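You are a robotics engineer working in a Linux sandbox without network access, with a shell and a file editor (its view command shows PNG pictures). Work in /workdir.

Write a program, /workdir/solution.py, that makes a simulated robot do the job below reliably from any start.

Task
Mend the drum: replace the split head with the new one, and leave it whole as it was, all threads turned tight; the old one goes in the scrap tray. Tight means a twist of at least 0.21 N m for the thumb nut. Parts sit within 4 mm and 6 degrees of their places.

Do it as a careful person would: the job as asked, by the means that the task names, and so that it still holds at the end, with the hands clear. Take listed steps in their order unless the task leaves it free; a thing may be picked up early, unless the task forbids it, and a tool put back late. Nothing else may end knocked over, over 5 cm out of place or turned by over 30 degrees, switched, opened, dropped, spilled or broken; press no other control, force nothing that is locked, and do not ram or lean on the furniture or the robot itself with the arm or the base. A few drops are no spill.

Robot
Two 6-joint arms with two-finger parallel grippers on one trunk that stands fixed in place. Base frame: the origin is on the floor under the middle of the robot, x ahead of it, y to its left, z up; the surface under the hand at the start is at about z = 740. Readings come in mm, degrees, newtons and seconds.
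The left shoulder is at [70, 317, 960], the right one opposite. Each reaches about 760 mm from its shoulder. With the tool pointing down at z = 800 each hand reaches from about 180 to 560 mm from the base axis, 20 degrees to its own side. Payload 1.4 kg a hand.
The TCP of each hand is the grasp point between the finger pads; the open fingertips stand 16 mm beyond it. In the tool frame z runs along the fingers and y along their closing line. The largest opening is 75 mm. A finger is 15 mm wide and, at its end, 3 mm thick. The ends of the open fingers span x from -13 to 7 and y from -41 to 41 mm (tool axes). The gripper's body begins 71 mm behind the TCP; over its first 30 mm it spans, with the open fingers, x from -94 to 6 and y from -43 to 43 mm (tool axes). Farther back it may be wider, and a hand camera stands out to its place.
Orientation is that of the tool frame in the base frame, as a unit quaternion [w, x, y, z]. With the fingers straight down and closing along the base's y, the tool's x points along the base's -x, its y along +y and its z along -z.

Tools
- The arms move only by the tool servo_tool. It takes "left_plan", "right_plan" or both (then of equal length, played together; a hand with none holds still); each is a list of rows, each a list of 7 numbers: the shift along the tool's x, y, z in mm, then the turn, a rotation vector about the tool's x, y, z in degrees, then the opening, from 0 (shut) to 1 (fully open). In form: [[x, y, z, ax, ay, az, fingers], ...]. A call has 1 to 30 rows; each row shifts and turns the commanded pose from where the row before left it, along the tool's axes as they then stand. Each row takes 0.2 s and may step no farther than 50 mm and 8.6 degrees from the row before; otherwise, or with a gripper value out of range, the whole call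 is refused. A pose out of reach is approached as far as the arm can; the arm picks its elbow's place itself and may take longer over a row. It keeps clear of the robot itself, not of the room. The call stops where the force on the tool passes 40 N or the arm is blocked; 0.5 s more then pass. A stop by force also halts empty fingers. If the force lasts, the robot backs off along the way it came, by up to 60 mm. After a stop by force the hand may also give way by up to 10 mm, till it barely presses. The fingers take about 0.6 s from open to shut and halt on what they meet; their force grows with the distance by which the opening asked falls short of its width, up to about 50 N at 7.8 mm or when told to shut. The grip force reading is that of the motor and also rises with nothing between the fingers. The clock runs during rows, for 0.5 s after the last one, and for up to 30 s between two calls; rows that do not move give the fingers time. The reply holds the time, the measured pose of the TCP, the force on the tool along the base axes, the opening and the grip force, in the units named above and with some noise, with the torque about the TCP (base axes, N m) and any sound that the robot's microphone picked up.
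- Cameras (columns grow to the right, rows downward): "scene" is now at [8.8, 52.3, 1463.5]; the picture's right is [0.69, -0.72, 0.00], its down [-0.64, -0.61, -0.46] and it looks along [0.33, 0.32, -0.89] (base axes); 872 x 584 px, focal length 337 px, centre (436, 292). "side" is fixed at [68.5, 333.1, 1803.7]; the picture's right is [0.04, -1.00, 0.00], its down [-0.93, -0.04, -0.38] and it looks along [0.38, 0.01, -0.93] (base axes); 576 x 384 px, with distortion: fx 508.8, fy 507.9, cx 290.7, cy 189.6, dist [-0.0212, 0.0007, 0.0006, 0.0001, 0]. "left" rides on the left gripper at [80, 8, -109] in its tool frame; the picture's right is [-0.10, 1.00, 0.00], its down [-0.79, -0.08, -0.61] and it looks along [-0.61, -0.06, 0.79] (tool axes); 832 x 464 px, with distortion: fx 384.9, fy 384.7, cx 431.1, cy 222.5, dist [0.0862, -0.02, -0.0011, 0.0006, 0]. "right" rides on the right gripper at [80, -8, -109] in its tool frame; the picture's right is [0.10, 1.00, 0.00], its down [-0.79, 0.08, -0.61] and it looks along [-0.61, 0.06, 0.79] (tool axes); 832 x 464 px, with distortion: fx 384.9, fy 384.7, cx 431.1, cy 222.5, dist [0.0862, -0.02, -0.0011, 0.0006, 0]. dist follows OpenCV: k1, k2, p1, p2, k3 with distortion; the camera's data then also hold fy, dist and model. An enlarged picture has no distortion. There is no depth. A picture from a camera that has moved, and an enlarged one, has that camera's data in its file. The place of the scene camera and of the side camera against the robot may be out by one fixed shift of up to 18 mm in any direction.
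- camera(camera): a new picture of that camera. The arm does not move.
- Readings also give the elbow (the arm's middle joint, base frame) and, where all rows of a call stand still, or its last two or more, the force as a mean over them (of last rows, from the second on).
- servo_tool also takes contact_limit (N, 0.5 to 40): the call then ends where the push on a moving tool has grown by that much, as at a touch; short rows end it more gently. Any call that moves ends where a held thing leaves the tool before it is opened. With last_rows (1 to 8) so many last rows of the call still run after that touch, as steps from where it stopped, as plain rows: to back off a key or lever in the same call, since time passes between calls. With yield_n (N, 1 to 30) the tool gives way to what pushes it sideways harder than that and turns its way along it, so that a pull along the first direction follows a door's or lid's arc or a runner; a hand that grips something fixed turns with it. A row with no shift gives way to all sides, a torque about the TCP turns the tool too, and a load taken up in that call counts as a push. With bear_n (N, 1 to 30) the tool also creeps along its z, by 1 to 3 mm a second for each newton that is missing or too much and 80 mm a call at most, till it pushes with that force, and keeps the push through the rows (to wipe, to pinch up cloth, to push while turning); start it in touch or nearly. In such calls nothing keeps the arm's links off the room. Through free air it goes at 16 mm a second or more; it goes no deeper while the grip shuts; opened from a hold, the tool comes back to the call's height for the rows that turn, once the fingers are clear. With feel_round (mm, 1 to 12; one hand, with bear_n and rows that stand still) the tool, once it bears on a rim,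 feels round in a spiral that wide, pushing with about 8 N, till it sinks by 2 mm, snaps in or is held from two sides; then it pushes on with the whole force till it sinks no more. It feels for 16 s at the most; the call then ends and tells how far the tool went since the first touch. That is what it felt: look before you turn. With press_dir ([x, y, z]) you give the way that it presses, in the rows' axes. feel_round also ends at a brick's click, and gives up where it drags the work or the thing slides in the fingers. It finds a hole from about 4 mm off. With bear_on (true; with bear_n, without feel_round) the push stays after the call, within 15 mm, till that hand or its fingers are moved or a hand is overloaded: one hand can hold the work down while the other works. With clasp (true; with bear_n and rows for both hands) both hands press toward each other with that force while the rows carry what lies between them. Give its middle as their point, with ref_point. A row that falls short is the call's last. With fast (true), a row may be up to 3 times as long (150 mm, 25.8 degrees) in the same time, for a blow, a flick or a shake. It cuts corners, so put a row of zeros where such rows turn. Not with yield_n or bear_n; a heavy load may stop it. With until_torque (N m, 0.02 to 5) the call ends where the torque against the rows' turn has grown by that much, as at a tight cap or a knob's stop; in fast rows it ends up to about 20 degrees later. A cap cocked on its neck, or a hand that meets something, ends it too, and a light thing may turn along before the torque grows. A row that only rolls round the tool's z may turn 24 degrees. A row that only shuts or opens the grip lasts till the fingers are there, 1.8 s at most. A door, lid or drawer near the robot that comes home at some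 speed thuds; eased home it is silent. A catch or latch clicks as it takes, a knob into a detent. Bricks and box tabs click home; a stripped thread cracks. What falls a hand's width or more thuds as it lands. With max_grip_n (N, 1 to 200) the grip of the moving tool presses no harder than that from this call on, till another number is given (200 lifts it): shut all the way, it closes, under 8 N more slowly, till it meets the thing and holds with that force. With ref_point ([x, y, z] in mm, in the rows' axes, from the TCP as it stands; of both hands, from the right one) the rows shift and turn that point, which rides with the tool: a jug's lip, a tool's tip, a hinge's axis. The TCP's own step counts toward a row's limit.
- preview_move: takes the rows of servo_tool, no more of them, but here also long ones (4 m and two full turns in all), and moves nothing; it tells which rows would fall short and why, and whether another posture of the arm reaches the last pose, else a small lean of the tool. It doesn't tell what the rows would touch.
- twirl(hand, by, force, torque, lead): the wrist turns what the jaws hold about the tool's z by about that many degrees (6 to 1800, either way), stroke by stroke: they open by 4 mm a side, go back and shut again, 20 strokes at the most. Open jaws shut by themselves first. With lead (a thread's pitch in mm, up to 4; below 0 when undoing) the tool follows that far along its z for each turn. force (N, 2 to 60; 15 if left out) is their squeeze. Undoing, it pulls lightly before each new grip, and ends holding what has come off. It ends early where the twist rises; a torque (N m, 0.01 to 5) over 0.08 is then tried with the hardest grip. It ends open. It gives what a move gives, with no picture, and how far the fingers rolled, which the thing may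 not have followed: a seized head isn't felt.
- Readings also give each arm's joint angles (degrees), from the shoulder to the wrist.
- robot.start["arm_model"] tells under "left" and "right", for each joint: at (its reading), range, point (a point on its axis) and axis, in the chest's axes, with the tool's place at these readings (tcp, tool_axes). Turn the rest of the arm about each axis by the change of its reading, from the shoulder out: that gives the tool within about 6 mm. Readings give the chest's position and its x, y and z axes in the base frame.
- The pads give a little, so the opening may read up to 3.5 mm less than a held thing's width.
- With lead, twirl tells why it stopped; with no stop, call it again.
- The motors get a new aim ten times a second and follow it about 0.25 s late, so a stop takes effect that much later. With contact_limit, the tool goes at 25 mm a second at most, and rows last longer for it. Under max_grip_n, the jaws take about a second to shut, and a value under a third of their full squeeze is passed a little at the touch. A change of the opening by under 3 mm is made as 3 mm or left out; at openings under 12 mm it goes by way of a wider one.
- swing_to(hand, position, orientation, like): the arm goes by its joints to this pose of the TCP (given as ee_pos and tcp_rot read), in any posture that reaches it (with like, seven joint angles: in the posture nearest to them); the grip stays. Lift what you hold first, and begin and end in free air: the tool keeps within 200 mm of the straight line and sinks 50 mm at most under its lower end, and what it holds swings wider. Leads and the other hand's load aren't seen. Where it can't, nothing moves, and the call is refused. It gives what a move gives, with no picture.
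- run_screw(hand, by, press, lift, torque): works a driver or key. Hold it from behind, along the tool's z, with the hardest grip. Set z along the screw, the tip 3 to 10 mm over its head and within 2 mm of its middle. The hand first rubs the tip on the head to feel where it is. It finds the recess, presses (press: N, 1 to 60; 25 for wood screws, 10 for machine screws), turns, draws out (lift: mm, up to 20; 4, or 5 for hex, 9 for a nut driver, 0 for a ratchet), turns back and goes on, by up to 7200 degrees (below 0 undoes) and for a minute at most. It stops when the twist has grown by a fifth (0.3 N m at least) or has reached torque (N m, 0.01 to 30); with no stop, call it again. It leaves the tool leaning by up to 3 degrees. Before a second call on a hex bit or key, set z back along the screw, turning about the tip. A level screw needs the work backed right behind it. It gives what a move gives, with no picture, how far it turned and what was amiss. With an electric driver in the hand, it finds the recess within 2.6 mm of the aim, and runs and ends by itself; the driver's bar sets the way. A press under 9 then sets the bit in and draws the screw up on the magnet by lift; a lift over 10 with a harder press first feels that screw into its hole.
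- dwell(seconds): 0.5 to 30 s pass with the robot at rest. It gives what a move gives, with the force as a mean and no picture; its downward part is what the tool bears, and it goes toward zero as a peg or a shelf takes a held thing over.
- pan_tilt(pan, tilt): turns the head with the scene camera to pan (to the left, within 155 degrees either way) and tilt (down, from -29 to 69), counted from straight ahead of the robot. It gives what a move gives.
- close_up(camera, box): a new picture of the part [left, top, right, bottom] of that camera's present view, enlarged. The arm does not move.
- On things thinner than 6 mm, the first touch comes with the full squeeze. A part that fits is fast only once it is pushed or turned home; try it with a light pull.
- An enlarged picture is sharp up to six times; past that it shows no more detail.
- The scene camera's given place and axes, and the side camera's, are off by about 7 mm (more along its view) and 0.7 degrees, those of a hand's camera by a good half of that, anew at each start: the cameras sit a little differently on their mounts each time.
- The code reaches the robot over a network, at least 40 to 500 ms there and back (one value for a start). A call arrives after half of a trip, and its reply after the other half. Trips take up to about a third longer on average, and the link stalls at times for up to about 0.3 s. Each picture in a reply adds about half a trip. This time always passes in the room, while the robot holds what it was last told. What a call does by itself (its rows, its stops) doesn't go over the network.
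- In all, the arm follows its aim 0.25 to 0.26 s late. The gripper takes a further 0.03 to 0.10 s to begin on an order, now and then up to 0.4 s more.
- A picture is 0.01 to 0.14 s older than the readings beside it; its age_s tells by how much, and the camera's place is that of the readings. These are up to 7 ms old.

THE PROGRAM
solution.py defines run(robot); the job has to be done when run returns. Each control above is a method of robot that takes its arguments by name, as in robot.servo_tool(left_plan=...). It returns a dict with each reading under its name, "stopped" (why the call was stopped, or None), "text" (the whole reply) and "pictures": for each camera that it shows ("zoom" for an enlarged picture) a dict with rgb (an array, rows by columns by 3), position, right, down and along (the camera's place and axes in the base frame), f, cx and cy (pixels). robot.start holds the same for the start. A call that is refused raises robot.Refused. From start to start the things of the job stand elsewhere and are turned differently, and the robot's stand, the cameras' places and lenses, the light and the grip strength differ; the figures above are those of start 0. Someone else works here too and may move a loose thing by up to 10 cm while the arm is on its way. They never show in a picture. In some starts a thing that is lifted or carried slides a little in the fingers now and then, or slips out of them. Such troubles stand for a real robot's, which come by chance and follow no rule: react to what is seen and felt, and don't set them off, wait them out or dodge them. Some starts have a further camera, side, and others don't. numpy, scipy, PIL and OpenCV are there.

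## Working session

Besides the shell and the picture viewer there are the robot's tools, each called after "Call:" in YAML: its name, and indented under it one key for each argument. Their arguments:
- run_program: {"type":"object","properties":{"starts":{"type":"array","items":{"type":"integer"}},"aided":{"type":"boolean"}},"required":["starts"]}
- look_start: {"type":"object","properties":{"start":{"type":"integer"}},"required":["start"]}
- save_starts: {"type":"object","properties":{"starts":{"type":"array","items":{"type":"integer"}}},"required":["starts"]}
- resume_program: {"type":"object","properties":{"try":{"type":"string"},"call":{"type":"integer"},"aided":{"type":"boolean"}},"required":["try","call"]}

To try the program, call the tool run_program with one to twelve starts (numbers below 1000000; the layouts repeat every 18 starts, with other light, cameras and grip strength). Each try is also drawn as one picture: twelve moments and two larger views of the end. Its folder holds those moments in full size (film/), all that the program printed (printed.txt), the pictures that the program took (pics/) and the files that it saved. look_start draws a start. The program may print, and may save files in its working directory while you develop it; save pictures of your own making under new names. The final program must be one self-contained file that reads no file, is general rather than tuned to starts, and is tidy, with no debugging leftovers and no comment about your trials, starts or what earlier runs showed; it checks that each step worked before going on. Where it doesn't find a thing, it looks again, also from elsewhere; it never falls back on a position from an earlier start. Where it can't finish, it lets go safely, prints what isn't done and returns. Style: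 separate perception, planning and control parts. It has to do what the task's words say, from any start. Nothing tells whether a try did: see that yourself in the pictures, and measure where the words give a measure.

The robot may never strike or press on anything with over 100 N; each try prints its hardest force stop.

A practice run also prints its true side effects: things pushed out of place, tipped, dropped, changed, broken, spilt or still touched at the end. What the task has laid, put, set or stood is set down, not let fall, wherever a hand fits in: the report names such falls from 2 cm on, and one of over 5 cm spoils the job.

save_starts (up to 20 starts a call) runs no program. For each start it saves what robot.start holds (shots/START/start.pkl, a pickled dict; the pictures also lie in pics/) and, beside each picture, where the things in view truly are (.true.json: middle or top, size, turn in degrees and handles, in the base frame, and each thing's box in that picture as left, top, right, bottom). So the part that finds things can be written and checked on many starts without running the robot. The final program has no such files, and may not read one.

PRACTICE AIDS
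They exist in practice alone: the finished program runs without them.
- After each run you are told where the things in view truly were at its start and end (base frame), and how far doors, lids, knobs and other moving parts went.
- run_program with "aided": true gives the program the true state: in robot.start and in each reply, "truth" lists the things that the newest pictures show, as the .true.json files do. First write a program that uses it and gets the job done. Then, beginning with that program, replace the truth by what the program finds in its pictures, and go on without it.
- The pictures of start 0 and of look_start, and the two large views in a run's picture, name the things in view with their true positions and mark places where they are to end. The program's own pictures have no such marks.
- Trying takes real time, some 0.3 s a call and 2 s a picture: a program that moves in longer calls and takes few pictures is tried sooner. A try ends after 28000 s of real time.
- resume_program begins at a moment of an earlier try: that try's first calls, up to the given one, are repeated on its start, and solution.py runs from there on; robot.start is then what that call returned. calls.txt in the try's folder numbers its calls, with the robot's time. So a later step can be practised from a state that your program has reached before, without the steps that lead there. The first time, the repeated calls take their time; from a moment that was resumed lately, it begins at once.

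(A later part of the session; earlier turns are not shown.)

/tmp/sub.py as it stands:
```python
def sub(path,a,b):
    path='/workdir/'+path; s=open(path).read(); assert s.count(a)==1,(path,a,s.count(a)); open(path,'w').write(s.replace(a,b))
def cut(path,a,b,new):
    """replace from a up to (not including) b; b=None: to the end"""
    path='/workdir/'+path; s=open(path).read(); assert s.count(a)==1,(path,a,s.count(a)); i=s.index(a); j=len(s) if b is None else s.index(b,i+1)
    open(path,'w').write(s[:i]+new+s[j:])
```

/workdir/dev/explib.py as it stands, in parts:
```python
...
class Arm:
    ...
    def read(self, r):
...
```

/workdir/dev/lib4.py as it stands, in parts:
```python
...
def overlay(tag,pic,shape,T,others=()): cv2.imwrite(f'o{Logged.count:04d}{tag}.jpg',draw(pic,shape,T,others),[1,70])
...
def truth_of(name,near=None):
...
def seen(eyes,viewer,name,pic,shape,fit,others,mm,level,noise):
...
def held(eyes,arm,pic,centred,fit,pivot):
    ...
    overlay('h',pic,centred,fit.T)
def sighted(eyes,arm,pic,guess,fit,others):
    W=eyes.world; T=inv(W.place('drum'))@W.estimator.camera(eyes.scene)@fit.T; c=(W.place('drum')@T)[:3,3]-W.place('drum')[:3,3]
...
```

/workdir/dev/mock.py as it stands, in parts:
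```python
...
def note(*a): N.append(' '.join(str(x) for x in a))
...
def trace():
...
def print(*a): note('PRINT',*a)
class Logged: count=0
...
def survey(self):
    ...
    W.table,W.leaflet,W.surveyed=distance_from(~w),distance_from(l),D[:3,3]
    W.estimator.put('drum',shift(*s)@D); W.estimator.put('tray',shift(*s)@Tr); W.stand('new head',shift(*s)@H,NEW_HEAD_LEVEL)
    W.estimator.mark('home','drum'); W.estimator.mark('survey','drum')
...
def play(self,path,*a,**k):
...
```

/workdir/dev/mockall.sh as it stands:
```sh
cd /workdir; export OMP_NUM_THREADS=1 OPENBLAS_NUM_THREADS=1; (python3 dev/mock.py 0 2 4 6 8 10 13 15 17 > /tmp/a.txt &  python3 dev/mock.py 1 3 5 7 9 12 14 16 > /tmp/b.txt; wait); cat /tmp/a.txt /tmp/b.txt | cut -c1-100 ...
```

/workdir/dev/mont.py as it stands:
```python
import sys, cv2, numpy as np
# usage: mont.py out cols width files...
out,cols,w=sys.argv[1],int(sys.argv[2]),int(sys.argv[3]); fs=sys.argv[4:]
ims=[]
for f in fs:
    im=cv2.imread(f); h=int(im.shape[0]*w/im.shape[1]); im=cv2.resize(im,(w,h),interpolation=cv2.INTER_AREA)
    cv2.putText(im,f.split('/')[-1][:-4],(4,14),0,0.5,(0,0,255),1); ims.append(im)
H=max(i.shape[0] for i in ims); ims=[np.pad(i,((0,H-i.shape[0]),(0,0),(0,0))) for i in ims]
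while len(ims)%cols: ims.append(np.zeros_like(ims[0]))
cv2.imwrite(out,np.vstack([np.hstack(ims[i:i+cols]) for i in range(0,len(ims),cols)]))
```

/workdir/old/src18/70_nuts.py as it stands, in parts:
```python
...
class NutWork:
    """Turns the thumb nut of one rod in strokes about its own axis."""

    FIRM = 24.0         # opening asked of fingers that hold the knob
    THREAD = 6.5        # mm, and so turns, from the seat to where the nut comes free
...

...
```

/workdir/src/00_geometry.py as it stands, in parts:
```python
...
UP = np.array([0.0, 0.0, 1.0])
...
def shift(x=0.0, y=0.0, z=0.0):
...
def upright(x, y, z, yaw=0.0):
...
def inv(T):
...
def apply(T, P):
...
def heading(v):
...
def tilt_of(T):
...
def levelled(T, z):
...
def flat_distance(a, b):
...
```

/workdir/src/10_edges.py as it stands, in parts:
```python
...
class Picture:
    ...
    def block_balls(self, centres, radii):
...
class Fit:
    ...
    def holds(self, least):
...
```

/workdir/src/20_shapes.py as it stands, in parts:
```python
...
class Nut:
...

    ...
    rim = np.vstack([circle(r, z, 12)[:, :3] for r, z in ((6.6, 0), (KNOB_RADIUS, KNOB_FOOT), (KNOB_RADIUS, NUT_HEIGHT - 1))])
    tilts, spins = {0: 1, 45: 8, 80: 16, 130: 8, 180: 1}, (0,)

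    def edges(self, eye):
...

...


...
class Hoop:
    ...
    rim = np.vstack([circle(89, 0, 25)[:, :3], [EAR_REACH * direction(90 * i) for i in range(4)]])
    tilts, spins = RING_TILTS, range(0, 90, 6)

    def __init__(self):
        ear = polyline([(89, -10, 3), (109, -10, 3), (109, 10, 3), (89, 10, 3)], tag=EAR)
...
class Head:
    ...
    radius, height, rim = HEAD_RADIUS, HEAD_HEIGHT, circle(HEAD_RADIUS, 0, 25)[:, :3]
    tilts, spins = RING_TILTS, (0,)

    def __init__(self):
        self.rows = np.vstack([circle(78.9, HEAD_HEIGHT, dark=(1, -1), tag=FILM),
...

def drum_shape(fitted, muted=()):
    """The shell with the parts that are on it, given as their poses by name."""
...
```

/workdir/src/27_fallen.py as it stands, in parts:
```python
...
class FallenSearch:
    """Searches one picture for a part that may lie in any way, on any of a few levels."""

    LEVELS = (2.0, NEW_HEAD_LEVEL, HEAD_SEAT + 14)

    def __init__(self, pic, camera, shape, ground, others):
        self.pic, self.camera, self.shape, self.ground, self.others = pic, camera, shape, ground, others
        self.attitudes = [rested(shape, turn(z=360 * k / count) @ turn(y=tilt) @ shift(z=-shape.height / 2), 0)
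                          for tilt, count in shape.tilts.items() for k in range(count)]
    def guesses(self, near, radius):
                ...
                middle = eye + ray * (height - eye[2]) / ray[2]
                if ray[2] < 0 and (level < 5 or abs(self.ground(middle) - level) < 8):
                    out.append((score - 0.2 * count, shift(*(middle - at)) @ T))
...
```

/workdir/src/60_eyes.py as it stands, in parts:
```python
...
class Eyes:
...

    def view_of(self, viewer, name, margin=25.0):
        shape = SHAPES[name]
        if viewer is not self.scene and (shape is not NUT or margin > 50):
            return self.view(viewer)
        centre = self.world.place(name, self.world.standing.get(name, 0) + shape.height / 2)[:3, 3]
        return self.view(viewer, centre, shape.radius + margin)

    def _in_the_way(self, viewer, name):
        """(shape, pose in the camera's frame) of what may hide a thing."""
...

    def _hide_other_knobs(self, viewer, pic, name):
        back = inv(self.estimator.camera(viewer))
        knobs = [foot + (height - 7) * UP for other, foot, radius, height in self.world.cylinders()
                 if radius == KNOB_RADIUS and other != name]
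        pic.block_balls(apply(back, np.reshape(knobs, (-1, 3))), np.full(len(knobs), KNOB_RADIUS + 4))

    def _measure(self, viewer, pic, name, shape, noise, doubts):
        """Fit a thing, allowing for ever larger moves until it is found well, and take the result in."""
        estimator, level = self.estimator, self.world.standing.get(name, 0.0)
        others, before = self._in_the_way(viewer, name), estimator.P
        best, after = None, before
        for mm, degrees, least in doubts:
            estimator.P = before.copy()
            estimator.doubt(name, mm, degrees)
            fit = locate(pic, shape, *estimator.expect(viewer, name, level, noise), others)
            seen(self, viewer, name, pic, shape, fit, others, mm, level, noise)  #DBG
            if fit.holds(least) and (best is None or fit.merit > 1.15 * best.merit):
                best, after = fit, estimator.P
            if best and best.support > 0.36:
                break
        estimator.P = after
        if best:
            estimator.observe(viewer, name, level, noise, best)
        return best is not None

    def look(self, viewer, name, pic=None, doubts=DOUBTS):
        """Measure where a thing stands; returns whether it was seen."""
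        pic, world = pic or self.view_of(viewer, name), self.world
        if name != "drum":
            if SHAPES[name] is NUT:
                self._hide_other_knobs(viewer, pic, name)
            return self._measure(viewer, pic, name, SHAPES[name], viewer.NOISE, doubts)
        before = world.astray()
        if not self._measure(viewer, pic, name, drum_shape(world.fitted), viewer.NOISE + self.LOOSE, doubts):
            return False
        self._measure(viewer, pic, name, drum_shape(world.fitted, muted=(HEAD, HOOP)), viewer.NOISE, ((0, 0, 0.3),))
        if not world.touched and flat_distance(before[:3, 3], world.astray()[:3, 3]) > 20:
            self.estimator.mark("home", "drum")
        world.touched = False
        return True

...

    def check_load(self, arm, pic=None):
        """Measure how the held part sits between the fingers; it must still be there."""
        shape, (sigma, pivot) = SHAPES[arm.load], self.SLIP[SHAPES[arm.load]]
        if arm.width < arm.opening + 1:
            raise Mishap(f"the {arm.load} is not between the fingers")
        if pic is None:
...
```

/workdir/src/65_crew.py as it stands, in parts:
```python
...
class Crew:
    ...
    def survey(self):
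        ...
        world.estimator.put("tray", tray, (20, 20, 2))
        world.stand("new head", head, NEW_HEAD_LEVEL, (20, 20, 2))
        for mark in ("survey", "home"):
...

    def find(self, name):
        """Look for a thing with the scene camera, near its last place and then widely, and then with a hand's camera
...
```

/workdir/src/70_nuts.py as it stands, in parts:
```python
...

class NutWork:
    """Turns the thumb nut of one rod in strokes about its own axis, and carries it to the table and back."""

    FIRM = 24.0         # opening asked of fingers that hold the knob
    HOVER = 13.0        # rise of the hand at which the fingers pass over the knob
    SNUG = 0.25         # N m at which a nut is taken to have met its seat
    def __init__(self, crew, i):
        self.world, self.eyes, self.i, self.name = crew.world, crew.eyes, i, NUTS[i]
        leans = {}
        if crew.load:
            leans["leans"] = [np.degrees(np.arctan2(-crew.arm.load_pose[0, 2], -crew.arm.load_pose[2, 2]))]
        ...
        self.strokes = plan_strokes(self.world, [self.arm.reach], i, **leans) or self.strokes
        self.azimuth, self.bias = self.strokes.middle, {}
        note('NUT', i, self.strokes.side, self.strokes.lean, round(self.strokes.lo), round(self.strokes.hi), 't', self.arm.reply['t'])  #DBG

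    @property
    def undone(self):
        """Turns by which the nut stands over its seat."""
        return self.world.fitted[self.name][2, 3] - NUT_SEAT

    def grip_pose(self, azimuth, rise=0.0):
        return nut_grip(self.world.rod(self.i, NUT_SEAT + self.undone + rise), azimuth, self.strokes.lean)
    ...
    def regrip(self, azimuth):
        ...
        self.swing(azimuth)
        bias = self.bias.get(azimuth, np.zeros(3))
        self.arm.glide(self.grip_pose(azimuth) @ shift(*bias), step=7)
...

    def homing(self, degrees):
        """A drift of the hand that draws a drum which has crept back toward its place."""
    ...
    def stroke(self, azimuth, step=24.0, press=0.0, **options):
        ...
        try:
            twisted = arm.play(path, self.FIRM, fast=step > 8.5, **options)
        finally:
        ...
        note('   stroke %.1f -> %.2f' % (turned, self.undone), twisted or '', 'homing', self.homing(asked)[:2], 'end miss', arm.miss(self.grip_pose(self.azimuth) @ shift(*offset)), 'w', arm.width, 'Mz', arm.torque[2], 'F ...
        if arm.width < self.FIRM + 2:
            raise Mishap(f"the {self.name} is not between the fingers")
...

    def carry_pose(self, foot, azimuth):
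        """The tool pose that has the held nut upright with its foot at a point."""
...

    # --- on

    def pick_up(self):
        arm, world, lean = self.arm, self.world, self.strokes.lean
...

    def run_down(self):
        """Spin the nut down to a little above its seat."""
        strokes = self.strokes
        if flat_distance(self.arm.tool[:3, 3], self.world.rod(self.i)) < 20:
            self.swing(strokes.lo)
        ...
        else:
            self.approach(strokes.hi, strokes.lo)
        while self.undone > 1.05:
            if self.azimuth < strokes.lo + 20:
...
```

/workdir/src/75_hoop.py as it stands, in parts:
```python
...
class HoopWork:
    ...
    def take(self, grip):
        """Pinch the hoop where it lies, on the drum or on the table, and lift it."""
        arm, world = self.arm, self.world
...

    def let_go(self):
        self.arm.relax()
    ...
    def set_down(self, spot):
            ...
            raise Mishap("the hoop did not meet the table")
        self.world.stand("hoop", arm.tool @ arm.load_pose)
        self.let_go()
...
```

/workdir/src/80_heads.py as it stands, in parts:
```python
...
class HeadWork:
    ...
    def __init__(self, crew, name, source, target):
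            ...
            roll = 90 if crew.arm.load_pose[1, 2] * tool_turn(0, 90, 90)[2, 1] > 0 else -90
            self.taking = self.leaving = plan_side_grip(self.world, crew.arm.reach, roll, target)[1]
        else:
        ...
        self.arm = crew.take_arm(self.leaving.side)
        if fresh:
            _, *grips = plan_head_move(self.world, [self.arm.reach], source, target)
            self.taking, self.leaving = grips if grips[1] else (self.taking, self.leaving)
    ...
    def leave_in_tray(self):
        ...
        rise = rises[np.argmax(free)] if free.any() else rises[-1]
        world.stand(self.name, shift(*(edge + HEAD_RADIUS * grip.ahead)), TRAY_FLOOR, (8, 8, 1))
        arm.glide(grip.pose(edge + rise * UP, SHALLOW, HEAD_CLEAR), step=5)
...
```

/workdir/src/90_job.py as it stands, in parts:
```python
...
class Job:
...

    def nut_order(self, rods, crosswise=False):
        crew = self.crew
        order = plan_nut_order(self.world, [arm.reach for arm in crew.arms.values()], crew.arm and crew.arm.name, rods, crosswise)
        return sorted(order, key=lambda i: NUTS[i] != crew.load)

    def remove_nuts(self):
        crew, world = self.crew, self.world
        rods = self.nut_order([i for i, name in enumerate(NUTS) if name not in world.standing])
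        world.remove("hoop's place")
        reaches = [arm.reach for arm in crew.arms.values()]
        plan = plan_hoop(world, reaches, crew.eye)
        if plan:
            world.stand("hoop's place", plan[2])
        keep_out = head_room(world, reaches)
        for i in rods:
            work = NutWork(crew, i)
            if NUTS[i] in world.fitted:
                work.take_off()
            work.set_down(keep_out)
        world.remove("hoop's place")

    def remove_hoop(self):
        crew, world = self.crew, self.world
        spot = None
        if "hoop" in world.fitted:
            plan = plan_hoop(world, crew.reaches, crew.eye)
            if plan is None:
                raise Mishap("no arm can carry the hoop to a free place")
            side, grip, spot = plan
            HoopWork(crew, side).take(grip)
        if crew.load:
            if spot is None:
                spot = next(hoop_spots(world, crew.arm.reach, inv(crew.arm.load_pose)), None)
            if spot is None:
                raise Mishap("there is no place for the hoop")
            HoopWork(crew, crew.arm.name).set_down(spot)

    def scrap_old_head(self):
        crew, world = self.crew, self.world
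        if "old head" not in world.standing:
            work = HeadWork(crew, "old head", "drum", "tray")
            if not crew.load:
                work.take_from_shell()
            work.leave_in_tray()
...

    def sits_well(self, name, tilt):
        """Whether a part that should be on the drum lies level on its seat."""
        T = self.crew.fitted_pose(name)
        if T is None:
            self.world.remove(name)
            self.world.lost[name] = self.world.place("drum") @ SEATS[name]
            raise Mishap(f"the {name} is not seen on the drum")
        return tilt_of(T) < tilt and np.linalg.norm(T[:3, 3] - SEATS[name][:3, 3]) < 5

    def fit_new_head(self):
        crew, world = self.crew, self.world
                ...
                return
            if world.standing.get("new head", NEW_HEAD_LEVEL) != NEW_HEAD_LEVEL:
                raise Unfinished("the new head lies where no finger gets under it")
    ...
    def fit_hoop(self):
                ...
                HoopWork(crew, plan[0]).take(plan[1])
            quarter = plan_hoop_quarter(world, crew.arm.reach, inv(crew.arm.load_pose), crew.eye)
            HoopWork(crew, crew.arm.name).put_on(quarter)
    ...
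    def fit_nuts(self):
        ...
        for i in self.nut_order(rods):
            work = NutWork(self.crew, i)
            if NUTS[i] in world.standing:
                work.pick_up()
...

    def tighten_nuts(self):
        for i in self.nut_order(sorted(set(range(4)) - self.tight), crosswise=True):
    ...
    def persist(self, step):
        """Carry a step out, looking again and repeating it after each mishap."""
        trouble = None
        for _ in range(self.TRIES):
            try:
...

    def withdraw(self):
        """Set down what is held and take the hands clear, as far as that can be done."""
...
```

```bash
cd /workdir && cat > /tmp/e3.py <<'E'
exec(open('/tmp/sub.py').read())
Y='src/60_eyes.py'
cut(Y,'    def view_of','    def _in_the_way','''    def view_of(self, viewer, name, margin=25.0):
        shape = SHAPES[name]
        if viewer is not self.scene:
            return self.view(viewer)
        return self.view(viewer, middle_of(shape, self.world.pose(name)), shape.radius + margin)

''')
cut(Y,'    def _hide_other_knobs','    def check_load','''    def _hide_other_knobs(self, viewer, pic, name):
        world, back = self.world, inv(self.estimator.camera(viewer))
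        knobs = [apply(back @ world.pose(other), (NUT_HEIGHT - 7) * UP) for other in NUTS
                 if other != name and (other in world.fitted or other in world.standing)]
        pic.block_balls(knobs, np.full(len(knobs), KNOB_RADIUS + 4))

    def _measure(self, viewer, pic, name, shape, noise, doubts):
        """Fit a level thing, allowing for ever larger moves until it is found well, and take the result in."""
        estimator, level = self.estimator, self.world.pose(name)[2, 3] - TABLE
        others, before = self._in_the_way(viewer, name), estimator.P
        best, after = None, before
        for mm, degrees, least in doubts:
            estimator.P = before.copy()
            estimator.doubt(name, mm, degrees)
            fit = locate(pic, shape, *estimator.expect(viewer, name, level, noise), others)
            seen(self, viewer, name, pic, shape, fit, others, mm, level, noise)  #DBG
            if fit.holds(least) and (best is None or fit.merit > 1.15 * best.merit):
                best, after = fit, estimator.P
            if best and best.support > 0.36:
                break
        estimator.P = after
        if best:
            estimator.observe(viewer, name, level, noise, best)
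        return best is not None

    def _measure_toppled(self, viewer, pic, name):
        shape, T, camera = SHAPES[name], self.world.pose(name), self.estimator.camera(viewer)
        middle = shift(*middle_of(shape, T))
        centred, others = Group([(shape, inv(middle) @ T)]), self._in_the_way(viewer, name)
        fit = locate(pic, centred, inv(camera) @ middle, np.diag(np.square([6, 6, 3, 5, 5, 7])), others)
        return self._accept(pic, name, fit, camera @ fit.T @ inv(middle) @ T, camera, others)

    def _accept(self, pic, name, fit, T, camera, others):
        shape = SHAPES[name]
        good = fit.holds(shape.sure) and fit.found > shape.enough and self.world.vacant(name, middle_of(shape, T))
        fallen(name, pic, fit, T, camera, others, good)  #DBG
        if good:
            self.world.lay(name, T)
        return good

    def _measure_drum(self, viewer, pic, doubts):
        """First as a whole, then by its rods and nuts alone. A drum that has moved untouched has a new home."""
        world, before = self.world, self.world.astray()
        if not self._measure(viewer, pic, "drum", drum_shape(world.fitted), viewer.NOISE + self.LOOSE, doubts):
            return False
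        self._measure(viewer, pic, "drum", drum_shape(world.fitted, muted=(HEAD, HOOP)), viewer.NOISE, ((0, 0, 0.3),))
        if not world.touched and flat_distance(before[:3, 3], world.astray()[:3, 3]) > 20:
            self.estimator.mark("home", "drum")
        world.touched = False
        return True

    def look(self, viewer, name, pic=None, doubts=DOUBTS):
        """Measure where a thing stands; returns whether it was seen. A part that may topple must fit well."""
        pic = pic or self.view_of(viewer, name)
        if name == "drum":
            return self._measure_drum(viewer, pic, doubts)
        if name in NUTS:
            self._hide_other_knobs(viewer, pic, name)
        if self.world.toppled(name):
            return self._measure_toppled(viewer, pic, name)
        if name in AS_FOUND:
            doubts = [(mm, degrees, SHAPES[name].sure) for mm, degrees, _ in doubts[:2]]
        return self._measure(viewer, pic, name, SHAPES[name], viewer.NOISE, doubts)

    def search(self, viewer, name, near, radius):
        """Find a part that may lie in any way within a radius of a point; returns whether it was seen."""
        shape, world = SHAPES[name], self.world
        for radius in (radius, 25):
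            pic = self.view(viewer, near, max(radius + shape.radius + 15, 75 * (viewer is not self.scene)))
            self._hide_other_knobs(viewer, pic, name)
            camera, others = self.estimator.camera(viewer), self._in_the_way(viewer, name)
            search = FallenSearch(pic, camera, shape, world.ground, lambda middle: world.vacant(name, middle), others)
            fit, T = search.best(near, radius)
            if not fit.holds(0.2):
                break
            near = middle_of(shape, T)
        return self._accept(pic, name, fit, T, camera, others)

    def confirm(self, arm, name):
        """Measure a thing that the hand has come to; it must still be about where it was."""
        before = inv(arm.tool) @ self.world.pose(name)
        if not self.look(arm, name):
            if name in AS_FOUND:
                self.world.lose(name, self.world.pose(name))
            raise Mishap(f"the {name} is not seen where it was")
        if flat_distance((arm.tool @ before)[:3, 3], self.world.pose(name)[:3, 3]) > 20:
            raise Mishap(f"the {name} has moved")

''')
sub(Y,'        if arm.width < arm.opening + 1:\n','        if not arm.gripping:\n')
F='src/27_fallen.py'
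sub(F,'''    """Searches one picture for a part that may lie in any way, on any of a few levels."""''','''    """Searches one picture for a part that may lie in any way, on any of a few levels.
    ground(point) is the level at a point, and vacant(point) tells whether the part can have its middle there."""''')
sub(F,'''    def __init__(self, pic, camera, shape, ground, others):
        self.pic, self.camera, self.shape, self.ground, self.others = pic, camera, shape, ground, others
''','''    def __init__(self, pic, camera, shape, ground, vacant, others):
        self.pic, self.camera, self.shape = pic, camera, shape
        self.ground, self.vacant, self.others = ground, vacant, others
''')
sub(F,'''abs(self.ground(middle) - level) < 8):''','''abs(self.ground(middle) - level) < 8) and self.vacant(middle):''')
S='src/20_shapes.py'
sub(S,'''    tilts, spins = {0: 1, 45: 8, 80: 16, 130: 8, 180: 1}, (0,)
''','''    tilts, spins = {0: 1, 45: 8, 85: 16, 130: 8, 180: 1}, (0,)
    sure, enough = 0.42, 24     # the share and the number of matched edge samples that make it certain
''')
sub(S,'''    tilts, spins = RING_TILTS, range(0, 90, 6)
''','''    tilts, spins = RING_TILTS, range(0, 90, 6)
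    sure, enough = 0.33, 60
''')
sub(S,'''    tilts, spins = RING_TILTS, (0,)
''','''    tilts, spins = RING_TILTS, (0,)
    sure, enough = 0.33, 50
''')

C='src/65_crew.py'
cut(C,'    @property\n    def reaches','    @property\n    def eye','''    @property
    def reaches(self):
        """Of both arms, as they are with empty hands."""
        return [arm.reach.holding() for arm in self.arms.values()]

''')
sub(C,'world.stand("new head", head, NEW_HEAD_LEVEL, (20, 20, 2))','world.stand("new head", levelled(head, TABLE + NEW_HEAD_LEVEL), (20, 20, 2))')
cut(C,'    def find(self, name):',None,'''    def viewers(self, point, distance=320.0, lean=10.0):
        """Yields the scene camera and then, if the hands are empty, their cameras looking at a point from several sides."""
        if not self.load:
            self.park(self.arm)
        yield self.scene
        for side in sorted(self.calibrated, key=lambda side: side != self.arm.name) if not self.load else ():
            for turned in (0, 60, -60):
                q = plan_view(self.arms[side].reach, self.arms[side].mount, point, turned, distance, lean)
                if q is not None:
                    self.take_arm(side).travel(q, Arm.FULL_WIDTH)
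                    yield self.arm

    def find(self, name):
        """Look for a level thing near its last place and then widely, from one place after another."""
        return any(self.eyes.look(viewer, name, self.eyes.view_of(viewer, name, margin))
                   for viewer in self.viewers(self.world.place(name, 40)[:3, 3])
                   for margin in ((25, 130) if viewer is self.scene else (25,)))

    def fitted_pose(self, name):
        """The pose in the drum's frame of a part on the drum, seen with the hands clear; None if it is not there."""
        for viewer in itertools.islice(self.viewers(self.world.place("drum", 80)[:3, 3], 300, 30), 2):
            T = self.eyes.fitted_pose(viewer, name)
            if T is not None:
                return T
        return None

    def find_lost(self, name):
        """Find a part that is not where it was: back on the drum, or lying somewhere round its last place."""
        world, last = self.world, middle_of(SHAPES[name], self.world.lost[name])
        T = self.fitted_pose(name) if flat_distance(last, (world.place("drum") @ SEATS[name])[:3, 3]) < 45 else None
        if T is not None and near_seat(name, T):
            world.fitted[name] = shift(z=THREAD * (name in NUTS)) @ SEATS[name]
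        else:
            near = np.r_[last[:2], TABLE + world.ground(last) + 15]
            if not any(self.eyes.search(viewer, name, near, radius) for viewer in self.viewers(near)
                       for radius in ((130, 400) if viewer is self.scene else (160,))):
                raise Unfinished(f"the {name} is not found any more")
        del world.lost[name]

    def recover(self):
        """Back away from whatever went wrong and look at everything again."""
        arm, world = self.arm, self.world
        world.touch()
        arm.relax()
        if arm.load and not arm.gripping:
            world.lose(arm.load, arm.tool @ arm.load_pose)
            arm.unload()
        arm.back_off()
        self.find("drum")
        if self.load:
            return
        for name in ("tray", *world.standing):
            if name in AS_FOUND:
                self.eyes.look(self.scene, name)
            elif not isinstance(SHAPES[name], Block) and not world.toppled(name):
                self.find(name)
        for name in set(NUTS) & set(world.fitted):
            if world.fitted[name][2, 3] > NUT_SEAT + THREAD - 1 and self.fitted_pose(name) is None:
                world.lose(name, world.pose(name))
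        for name in list(world.lost):
            self.find_lost(name)

    def put_aside(self):
        """Set whatever the working hand holds down on a free part of the table."""
        arm, shape = self.arm, SHAPES[self.load]
        rim = apply(arm.tool @ arm.load_pose, shape.rim)
        low = np.r_[rim[:, :2].mean(0), rim[:, 2].min()]

        def grips(place):
            return [upright(*place, yaw) @ shift(*-low) @ arm.tool for yaw in range(0, 360, 20)]
        for _, T in itertools.islice(spots(arm.reach, free_places(self.world, shape.radius, 50, low), grips, 50), 1):
            arm.travel(arm.joints(shift(z=25) @ T))
            arm.lower(T)
            arm.relax()
            self.world.lay(arm.load, arm.tool @ arm.load_pose)
            arm.unload()
''')
sub(S,'''def drum_shape(''','''def near_seat(name, T):
    """Whether a part with this pose in the drum's frame is on its rod, on the shell or down over the rods."""
    off = T[:3, 3] - SEATS[name][:3, 3]
    if name in NUTS:
        return np.hypot(*off[:2]) < 5 and off[2] < THREAD + 5
    return np.linalg.norm(off) < (5 if name == "hoop" else 12) and tilt_of(T) < (3 if name == "hoop" else 8)


def drum_shape(''')

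N='src/70_nuts.py'
sub(N,'''    """Turns the thumb nut of one rod in strokes about its own axis, and carries it to the table and back."""

    FIRM = 24.0         # opening asked of fingers that hold the knob
''','''    """Turns the thumb nut of one rod in strokes about its own axis."""

''')
sub(N,'''class NutWork:''','''KNOB_FIRM = 24.0        # opening asked of fingers that hold a knob


class NutWork:''')
cut(N,'        leans = {}\n','        self.azimuth, self.bias','''        self.arm = crew.take_arm(needed(plan_strokes(self.world, crew.reaches, i), f"the {self.name} is out of reach").side)
        self.strokes = needed(plan_strokes(self.world, [self.arm.reach], i), f"the {self.name} is out of reach")
''')
sub(N,'self.azimuth, self.bias = ','self.azimuth, self.leads = ')
cut(N,'        bias = self.bias.get','    def homing','''        self.leads[azimuth] = self.arm.settle(self.grip_pose(azimuth), 7, self.leads.get(azimuth, np.zeros(3)))

''')
sub(N,'arm.play(path, self.FIRM,','arm.play(path, KNOB_FIRM,')
sub(N,'if arm.width < self.FIRM + 2:','if arm.width < KNOB_FIRM + 2:')
cut(N,'    def carry_pose','    def run_down','''    # --- on

''')
cut(N,'        if flat_distance(self.arm.tool[:3, 3], self.world.rod(self.i)) < 20:','        while self.undone > 1.05','''        self.approach(strokes.hi, strokes.lo)
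''')
open('/workdir/'+N,'a').write('''

class NutCarry:
    """Carries the thumb nut of one rod to the table and back."""

    def __init__(self, crew, i, keep_out=()):
        self.crew, self.world, self.eyes = crew, crew.world, crew.eyes
        self.i, self.name, self.keep_out = i, NUTS[i], keep_out

    def pick_up(self, pinch):
        arm, world = self.crew.take_arm(needed(pinch, f"the {self.name} is out of reach").side), self.world
        note('PICK', self.name, pinch.side, round(pinch.azimuth), pinch.lean, pinch.height, 'tilt %.0f' % tilt_of(world.pose(self.name)))  #DBG
        arm.travel(arm.joints(shift(z=30) @ pinch.pose(world.pose(self.name))), NUT_WIDE)
        tilt = tilt_of(world.pose(self.name))
        self.eyes.confirm(arm, self.name)
        nut = world.pose(self.name)
        if abs(tilt_of(nut) - tilt) > 20:
            raise Mishap(f"the {self.name} lies otherwise than it seemed")
        arm.settle(pinch.pose(nut), 8, free=True)
        arm.grip(33)
        arm.hold(self.name, pinch.held(inv(arm.tool) @ nut))
        world.remove(self.name)
        arm.glide(shift(z=35) @ arm.tool, step=10, opening=KNOB_FIRM if pinch.height > KNOB_FOOT else 0, free=True)
        self.eyes.check_load(arm)

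    def set_down(self):
        arm, world = self.crew.arm, self.world
        place, azimuth, lying = needed(plan_nut_spot(world, arm.reach, arm.load_pose, world.rod(self.i), self.keep_out),
                                       f"there is no place for the {self.name}")
        note('  spot', place, round(azimuth), lying, 'lean %.0f' % held_lean(arm.load_pose))  #DBG
        arm.travel(arm.joints(carrying(arm.load_pose, place + 20 * UP, azimuth, lying)))
        self.eyes.check_load(arm)
        if not arm.lower(carrying(arm.load_pose, place, azimuth, lying)):
            raise Mishap(f"the {self.name} did not meet the table")
        arm.relax()
        world.lay(self.name, rested(NUT, arm.tool @ arm.load_pose, TABLE))
        arm.unload()
        arm.grip(33)
        arm.glide(shift(z=30) @ arm.tool, step=10, opening=NUT_WIDE)
        self.eyes.confirm(arm, self.name)

    def stand(self):
        """Leave the nut standing on the table; one that has fallen takes more than one move."""
        for _ in range(4):
            if self.world.stands_on(self.name, 0):
                return
            if not self.crew.load:
                self.pick_up(plan_righting(self.world, self.crew.reaches, self.name))
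            self.set_down()
        raise Mishap(f"the {self.name} does not stand")

    def fetch(self):
        """Bring the nut to its rod; it is set down and taken anew until it sits well enough in the fingers."""
        crew, world = self.crew, self.world
        for _ in range(5):
            if not crew.load:
                pinch = None if world.toppled(self.name) else plan_fetch(world, crew.reaches, self.i)
                self.pick_up(pinch or plan_righting(world, crew.reaches, self.name))
            azimuth = plan_slip(world, crew.arm.reach, self.i, crew.arm.load_pose)
            if azimuth is not None:
                return self.slip_on(azimuth)
            self.set_down()
        raise Mishap(f"the {self.name} cannot be brought to its rod")

    def slip_on(self, azimuth):
        """Lower the held nut over its rod and leave it there."""
        arm, world, lead = self.crew.arm, self.world, np.zeros(3)
        arm.travel(arm.joints(carrying(arm.load_pose, world.rod(self.i, ROD_TOP + 28), azimuth)))
        self.eyes.confirm(arm, "drum")
        for attempt in range(8):
            arm.glide(carrying(arm.load_pose, world.rod(self.i, ROD_TOP + 26) + lead, azimuth), step=6)
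            self.eyes.look(arm, "drum")
            tip = self.eyes.rod_tip(arm, self.i)

            def miss():
                return apply(arm.tool, arm.load_pose[:3, 3]) - tip
            for _ in range(3):
                T = carrying(arm.load_pose, tip + lead, azimuth)
                arm.glide(shift(z=-5) @ T, step=4)
                landing = miss()
                if landing[2] > -2.5:
                    arm.wind(shift(z=-5) @ T, 0, 1.5 + 0.2 * attempt, 2)
                arm.glide(shift(z=-12) @ T, step=4)
                world.touch()
                note('INSERT', attempt, lead, 'landing', landing, 'miss', miss(), 'F', arm.force)  #DBG
                if miss()[2] < -4.5:
                    break
                lead = lead - landing * [0.7, 0.7, 0]
                arm.glide(shift(z=12) @ T, step=6)
            self.eyes.check_load(arm)
            if miss()[2] < -4.5 and np.hypot(*miss()[:2]) < 5:
                arm.relax()
                arm.unload()
                world.fitted[self.name] = rod_pose(self.i, NUT_SEAT + THREAD)
                arm.glide(shift(z=25) @ arm.tool, step=8, opening=NUT_CLEAR)
                return
        raise Mishap(f"the {self.name} does not go over its rod")
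''')

H='src/75_hoop.py'
cut(H,'        """Pinch the hoop where','    def let_go','''        """Pinch the hoop however it lies, and lift it clear of the rods."""
        arm, world = self.arm, self.world
        name = "drum" if "hoop" in world.fitted else "hoop"
        arm.travel(arm.joints(world.pose("hoop") @ shift(z=35) @ grip), HOOP_CLEAR)
        self.eyes.confirm(arm, name)
        hoop = world.pose("hoop")
        arm.settle(hoop @ grip, 6, free=True)
        arm.hold("hoop", shift(y=arm.miss(hoop @ grip)[1]) @ inv(arm.tool) @ hoop)
        world.remove("hoop")
        rise = 38
        if flat_distance(hoop[:3, 3], world.place("drum")[:3, 3]) < 2 * ROD_CIRCLE:
            rise = max(rise, TABLE + ROD_TOP + 20 - apply(hoop, HOOP.rim)[:, 2].min())
            world.touch()
        arm.glide(shift(z=rise) @ arm.tool, step=4, opening=0, free=True)
        self.eyes.check_load(arm)

''')
sub(H,'self.world.stand("hoop", arm.tool @ arm.load_pose)','self.world.stand("hoop", levelled(arm.tool @ arm.load_pose, TABLE))')

D='src/80_heads.py'
sub(D,'''        if fresh:
''','''        if fresh and not crew.load:
''')
sub(D,'world.stand(self.name, shift(*(edge + HEAD_RADIUS * grip.ahead)), TRAY_FLOOR, (8, 8, 1))','world.stand(self.name, shift(*(edge + HEAD_RADIUS * grip.ahead)), (8, 8, 1))')
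sub(D,'plan_side_grip(self.world, crew.arm.reach, roll, target)','plan_side_grip(self.world, crew.arm.reach.holding(), roll, target)')

J='src/90_job.py'
cut(J,'    def nut_order','    def sits_well','''    def nut_order(self, rods, crosswise=False):
        crew = self.crew
        order = plan_nut_order(self.world, crew.reaches, crew.arm and crew.arm.name, rods, crosswise)
        return sorted(order, key=lambda i: NUTS[i] != crew.load)

    def remove_nuts(self):
        crew, world = self.crew, self.world
        world.remove("hoop's place")
        plan = plan_hoop(world, crew.reaches, crew.eye)
        if plan:
            world.stand("hoop's place", plan[2])
        keep_out = head_room(world, crew.reaches)
        for i in self.nut_order([i for i, name in enumerate(NUTS) if not world.stands_on(name, 0)]):
            if NUTS[i] in world.fitted:
                NutWork(crew, i).take_off()
            NutCarry(crew, i, keep_out).stand()
        world.remove("hoop's place")

    def take_hoop(self):
        crew = self.crew
        if not crew.load:
            side, grip = needed(plan_hoop_take(self.world, crew.reaches, crew.eye), "no arm can take the hoop")
            HoopWork(crew, side).take(grip)

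    def remove_hoop(self):
        crew, world = self.crew, self.world
        if "hoop" in world.fitted:
            side, grip, spot = needed(plan_hoop(world, crew.reaches, crew.eye), "no arm can carry the hoop to a free place")
            HoopWork(crew, side).take(grip)
        else:
            self.take_hoop()
            spot = plan_hoop_spot(world, crew.reaches, crew.arm.name, inv(crew.arm.load_pose), crew.arm.tool)[1]
        HoopWork(crew, crew.arm.name).set_down(needed(spot, "there is no place for the hoop"))

    def scrap_old_head(self):
        crew, world = self.crew, self.world
        if "old head" not in world.standing:
            work = HeadWork(crew, "old head", "drum", "tray")
            if not crew.load:
                work.take_from_shell()
            work.leave_in_tray()
            if not crew.find("old head"):
                world.lose("old head", world.pose("old head"))
                raise Mishap("the split head is not seen in the scrap tray")
        if not world.stands_on("old head", TRAY_FLOOR):
            raise Unfinished("the split head does not lie in the scrap tray")

''')
cut(J,'        T = self.crew.fitted_pose(name)\n        if T is None:','    def fit_new_head','''        T = self.crew.fitted_pose(name)
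        if T is None or not near_seat(name, T):
            self.world.lose(name, self.world.pose(name))
            raise Mishap(f"the {name} is not seen on its seat")
        return tilt_of(T) < tilt and np.linalg.norm(T[:3, 3] - SEATS[name][:3, 3]) < 5

''')
sub(J,'''            if world.standing.get("new head", NEW_HEAD_LEVEL) != NEW_HEAD_LEVEL:''','''            if "new head" in world.standing and not world.stands_on("new head", NEW_HEAD_LEVEL):''')
cut(J,'''            if not crew.load:
                plan = plan_hoop_take(world, crew.reaches, crew.eye)''','            quarter = plan_hoop_quarter','''            self.take_hoop()
''')
cut(J,'''            work = NutWork(self.crew, i)
            if NUTS[i] in world.standing:''','    def tighten_nuts','''            if NUTS[i] not in world.fitted:
                NutCarry(self.crew, i).fetch()
            NutWork(self.crew, i).run_down()

''')
cut(J,'        trouble = None\n        for _ in range(self.TRIES):','    def withdraw','''        mishaps, trouble = collections.Counter(), None
        while max(mishaps.values(), default=0) < self.TRIES:
            try:
                if trouble and self.crew.arm:
                    self.crew.recover()
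                return step()
            except Mishap as mishap:
                trouble = str(mishap)
                mishaps[len(self.world.fitted), len(self.tight)] += 1
                print(f"Trying again: {trouble}")
                trace()  #DBG
        raise Unfinished(trouble)

''')
sub('dev/lib4.py','def sighted(','''def fallen(name,pic,fit,T,camera,others,good):
    c=middle_of(SHAPES[name],T)
    note(' fallen',name,'#',Logged.count,good,'sup %.2f n %d sur %.0f'%(fit.support,fit.count,fit.surprise),'est',c.round(1),'tilt %.0f toward %.0f'%(tilt_of(T),heading(T[:,2])),truth_of(name,c))
    overlay('x',pic,SHAPES[name],inv(camera)@T,others)
def sighted(''')
sub('dev/mock.py',"shift(*s)@H,NEW_HEAD_LEVEL)","levelled(shift(*s)@H,TABLE+NEW_HEAD_LEVEL))")
E
python3 /tmp/e3.py && cat dev/mockall.sh && bash dev/mockall.sh 2>&1 | cut -c1-400
```

```text
cd /workdir; export OMP_NUM_THREADS=1 OPENBLAS_NUM_THREADS=1; (python3 dev/mock.py 0 2 4 6 8 10 13 15 17 > /tmp/a.txt &  python3 dev/mock.py 1 3 5 7 9 12 14 16 > /tmp/b.txt; wait); cat /tmp/a.txt /tmp/b.txt | cut -c1-1000
0 t 1282 cpu 16 llllrlllllllll hoop take [(-7, 'l'), (-2, 'l'), (3, 'l')]
2 t 1544 cpu 21 lllrrrlllrrlll hoop take [(-3, 'l'), (3, 'l'), (7, 'l')]
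4 t 1372 cpu 28 llrrllllrrrllr hoop take [(-1, 'l'), (3, 'l'), (4, 'l')]
6 t 1393 cpu 41 rrllrlrrlllrrl hoop take [(-5, 'r'), (-2, 'r'), (3, 'r')]
8 t 1400 cpu 27 lllrlllllrrlll hoop take [(-3, 'l'), (5, 'l'), (3, 'l')]
10 t 1388 cpu 35 lllrllrllllllr hoop take [(-3, 'r'), (-2, 'r'), (3, 'r')]
13 t 1398 cpu 27 lllrlllllrrlll hoop take [(-3, 'l'), (-2, 'l'), (3, 'l')]
15 t 1392 cpu 28 lllrlllllrrlll hoop take [(-3, 'l'), (2, 'l'), (3, 'l')]
17 t 1305 cpu 26 rrrlrllrrrrrrl hoop take [(-1, 'l'), (-1, 'l'), (4, 'l'), (0, 'r'), (4, 'r'), (9, 'r')]
1 t 1404 cpu 31 lllrlllllrrlll hoop take [(-3, 'l'), (2, 'l'), (3, 'l')]
3 t 1408 cpu 32 lllrlllllrrlll hoop take [(-3, 'l'), (-1, 'l'), (4, 'l')]
5 t 1345 cpu 34 rrllllrrlllrrl hoop take [(3, 'l'), (4, 'l'), (9, 'l'), (-7, 'r'), (-1, 'r'), (4, 'r')]
7 t 1393 cpu 31 lllrlllllrrlll hoop take [(-3, 'l'), (2, 'l'), (4, 'l')]
9 t 1415 cpu 24 lllrlllllrrlll hoop take [(-3, 'l'), (2, 'l'), (4, 'l')]
12 t 1402 cpu 30 lllrlllllrrlll hoop take [(-3, 'l'), (5, 'l'), (3, 'l')]
14 t 1420 cpu 27 lllrrllllrrlll hoop take [(4, 'l')]
16 t 1402 cpu 23 lllrrllllrrlll hoop take [(4, 'l')]
```

```bash
cd /workdir && cat > dev/pics.py <<'E'
# offline access to the pictures of a run by call number
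exec(open('/workdir/dev/off.py').read())
import functools
@functools.lru_cache(None)
def runlog(R):
    L=pickle.load(open(R+'/log.pkl','rb'))
    nums=sorted({int(os.path.basename(f).split('_')[0]) for f in glob.glob(R+'/pics/*.png')})
    calls=[i for i,(n,kw,r) in enumerate(L) if r.get('pictures')]
    if len(nums)==len(calls)-1: calls=calls[1:]
    return L,dict(zip(calls,nums))
def data_of(R,c):
    L,m=runlog(R); name,d=next(iter(L[c][2]['pictures'].items()))
    return dict(d,rgb=cv2.imread(glob.glob(R+'/pics/%03d_*.png'%m[c])[0])[...,::-1].copy())
def truth_at(R,c):
    L,_=runlog(R); t=L[c][2].get('truth'); return t['things'] if isinstance(t,dict) else t
def smaller(d,k):
    d=dict(d); d['rgb']=cv2.resize(d['rgb'],None,fx=1/k,fy=1/k,interpolation=cv2.INTER_AREA)
    for key in ('f','cx','cy'): d[key]/=k
    return d
def draw(pic,shape,T,others=(),img=None,col=None):
    if img is None: img=np.ascontiguousarray(pic.rgb[...,::-1]).copy()
    rows,px,n,s=visible_edges(pic,shape,T,others)
    cols=[(0,0,255),(0,255,0),(255,0,0),(255,0,255),(255,255,0),(0,160,255)]
    for r,p in zip(rows,px): cv2.circle(img,tuple(np.rint(p*16).astype(int)),14,col or cols[int(r[9])%6],-1,cv2.LINE_AA,4)
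    return img
E
cat > /tmp/t1.py <<'E'
exec(open('/workdir/dev/pics.py').read())
outs=[]
for st,c,name,tn,near,radius in ((1,476,'first nut','thumb nut',(472,159,755),130),(0,437,'third nut','thumb nut',(376,214,755),130),(2,475,'hoop','drum hoop',(380,110,755),25),(2,476,'hoop','drum hoop',(350,150,755),130),(2,507,'hoop','drum hoop',None,25),(2,508,'hoop','drum hoop',None,130),(2,510,'old head','split head',None,25)):
    R=f'/workdir/runs/019_start{st}'; L,m=runlog(R)
    if c not in m: print(c,'no pic',[k for k in m if abs(k-c)<4]); continue
    pic=head_picture(data_of(R,c)); tt=[t for t in truth_at(R,c) if t['name']==tn]
    drum=[t for t in truth_at(R,c) if t['name']=='small drum shell']
    if near is None: near=np.array(tt[0]['centre'])*[1,1,0]+[10,10,755]
    ground=lambda p: 76.8 if drum and flat_distance(p,drum[0]['centre'])<84 else 0
    t=time.time(); fit,T=FallenSearch(pic,pic.pose,SHAPES[name],ground,lambda m:True,()).best(np.array(near,float),radius)
    print(st,c,name,L[c][1],'sup %.2f n %d'%(fit.support,fit.count),middle_of(SHAPES[name],T),'tilt %.0f'%tilt_of(T),'%.1fs'%(time.time()-t),[(x['centre'],x['tilt']) for x in tt])
    f=f'/tmp/f{st}_{c}.jpg'; cv2.imwrite(f,draw(pic,SHAPES[name],inv(pic.pose)@T)); outs.append(f)
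os.system('cd /workdir; python3 dev/mont.py view/a.png 4 400 '+' '.join(outs))
E
python3 /tmp/t1.py
```

```text
1 476 first nut {'camera': 'scene', 'box': [374, 231, 480, 337]} sup 0.80 n 148 [508.7 202.1 753. ] tilt 180 1.0s [([474.0, -175.0, 758.0], 0), ([519.0, 190.0, 758.0], 180), ([331.0, -108.0, 758.0], 0), ([295.0, -46.0, 758.0], 0)]
0 437 third nut {'camera': 'scene', 'box': [401, 237, 507, 343]} sup 0.66 n 150 [368.8 172.4 764.3] tilt 135 1.3s [([537.0, 253.0, 758.0], 0), ([465.0, 435.0, 864.0], 3), ([328.0, 503.0, 758.0], 0), ([364.0, 196.0, 762.0], 135)]
2 475 hoop {'camera': 'scene', 'box': [385, 232, 495, 342]} sup 0.32 n 453 [391.7 120.6 809.5] tilt 33 2.3s [([403.0, 112.0, 803.0], 29)]
2 476 hoop {'camera': 'scene', 'box': [337, 180, 540, 383]} sup 0.53 n 590 [399.1 121.3 799.4] tilt 28 2.8s [([403.0, 112.0, 803.0], 29)]
2 507 hoop {'camera': 'scene', 'box': [385, 236, 491, 342]} sup 0.45 n 318 [585.9 -39.8 818. ] tilt 42 1.8s [([596.0, -51.0, 815.0], 16)]
2 508 hoop {'camera': 'scene', 'box': [340, 196, 526, 382]} sup 0.43 n 584 [615.5 -42.7 781.2] tilt 15 2.9s [([596.0, -51.0, 815.0], 16)]
2 510 old head {'camera': 'scene', 'box': [384, 238, 490, 344]} sup 0.32 n 314 [772.9 -36.3 784.9] tilt 24 1.4s [([780.0, -51.0, 790.0], 28)]
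```

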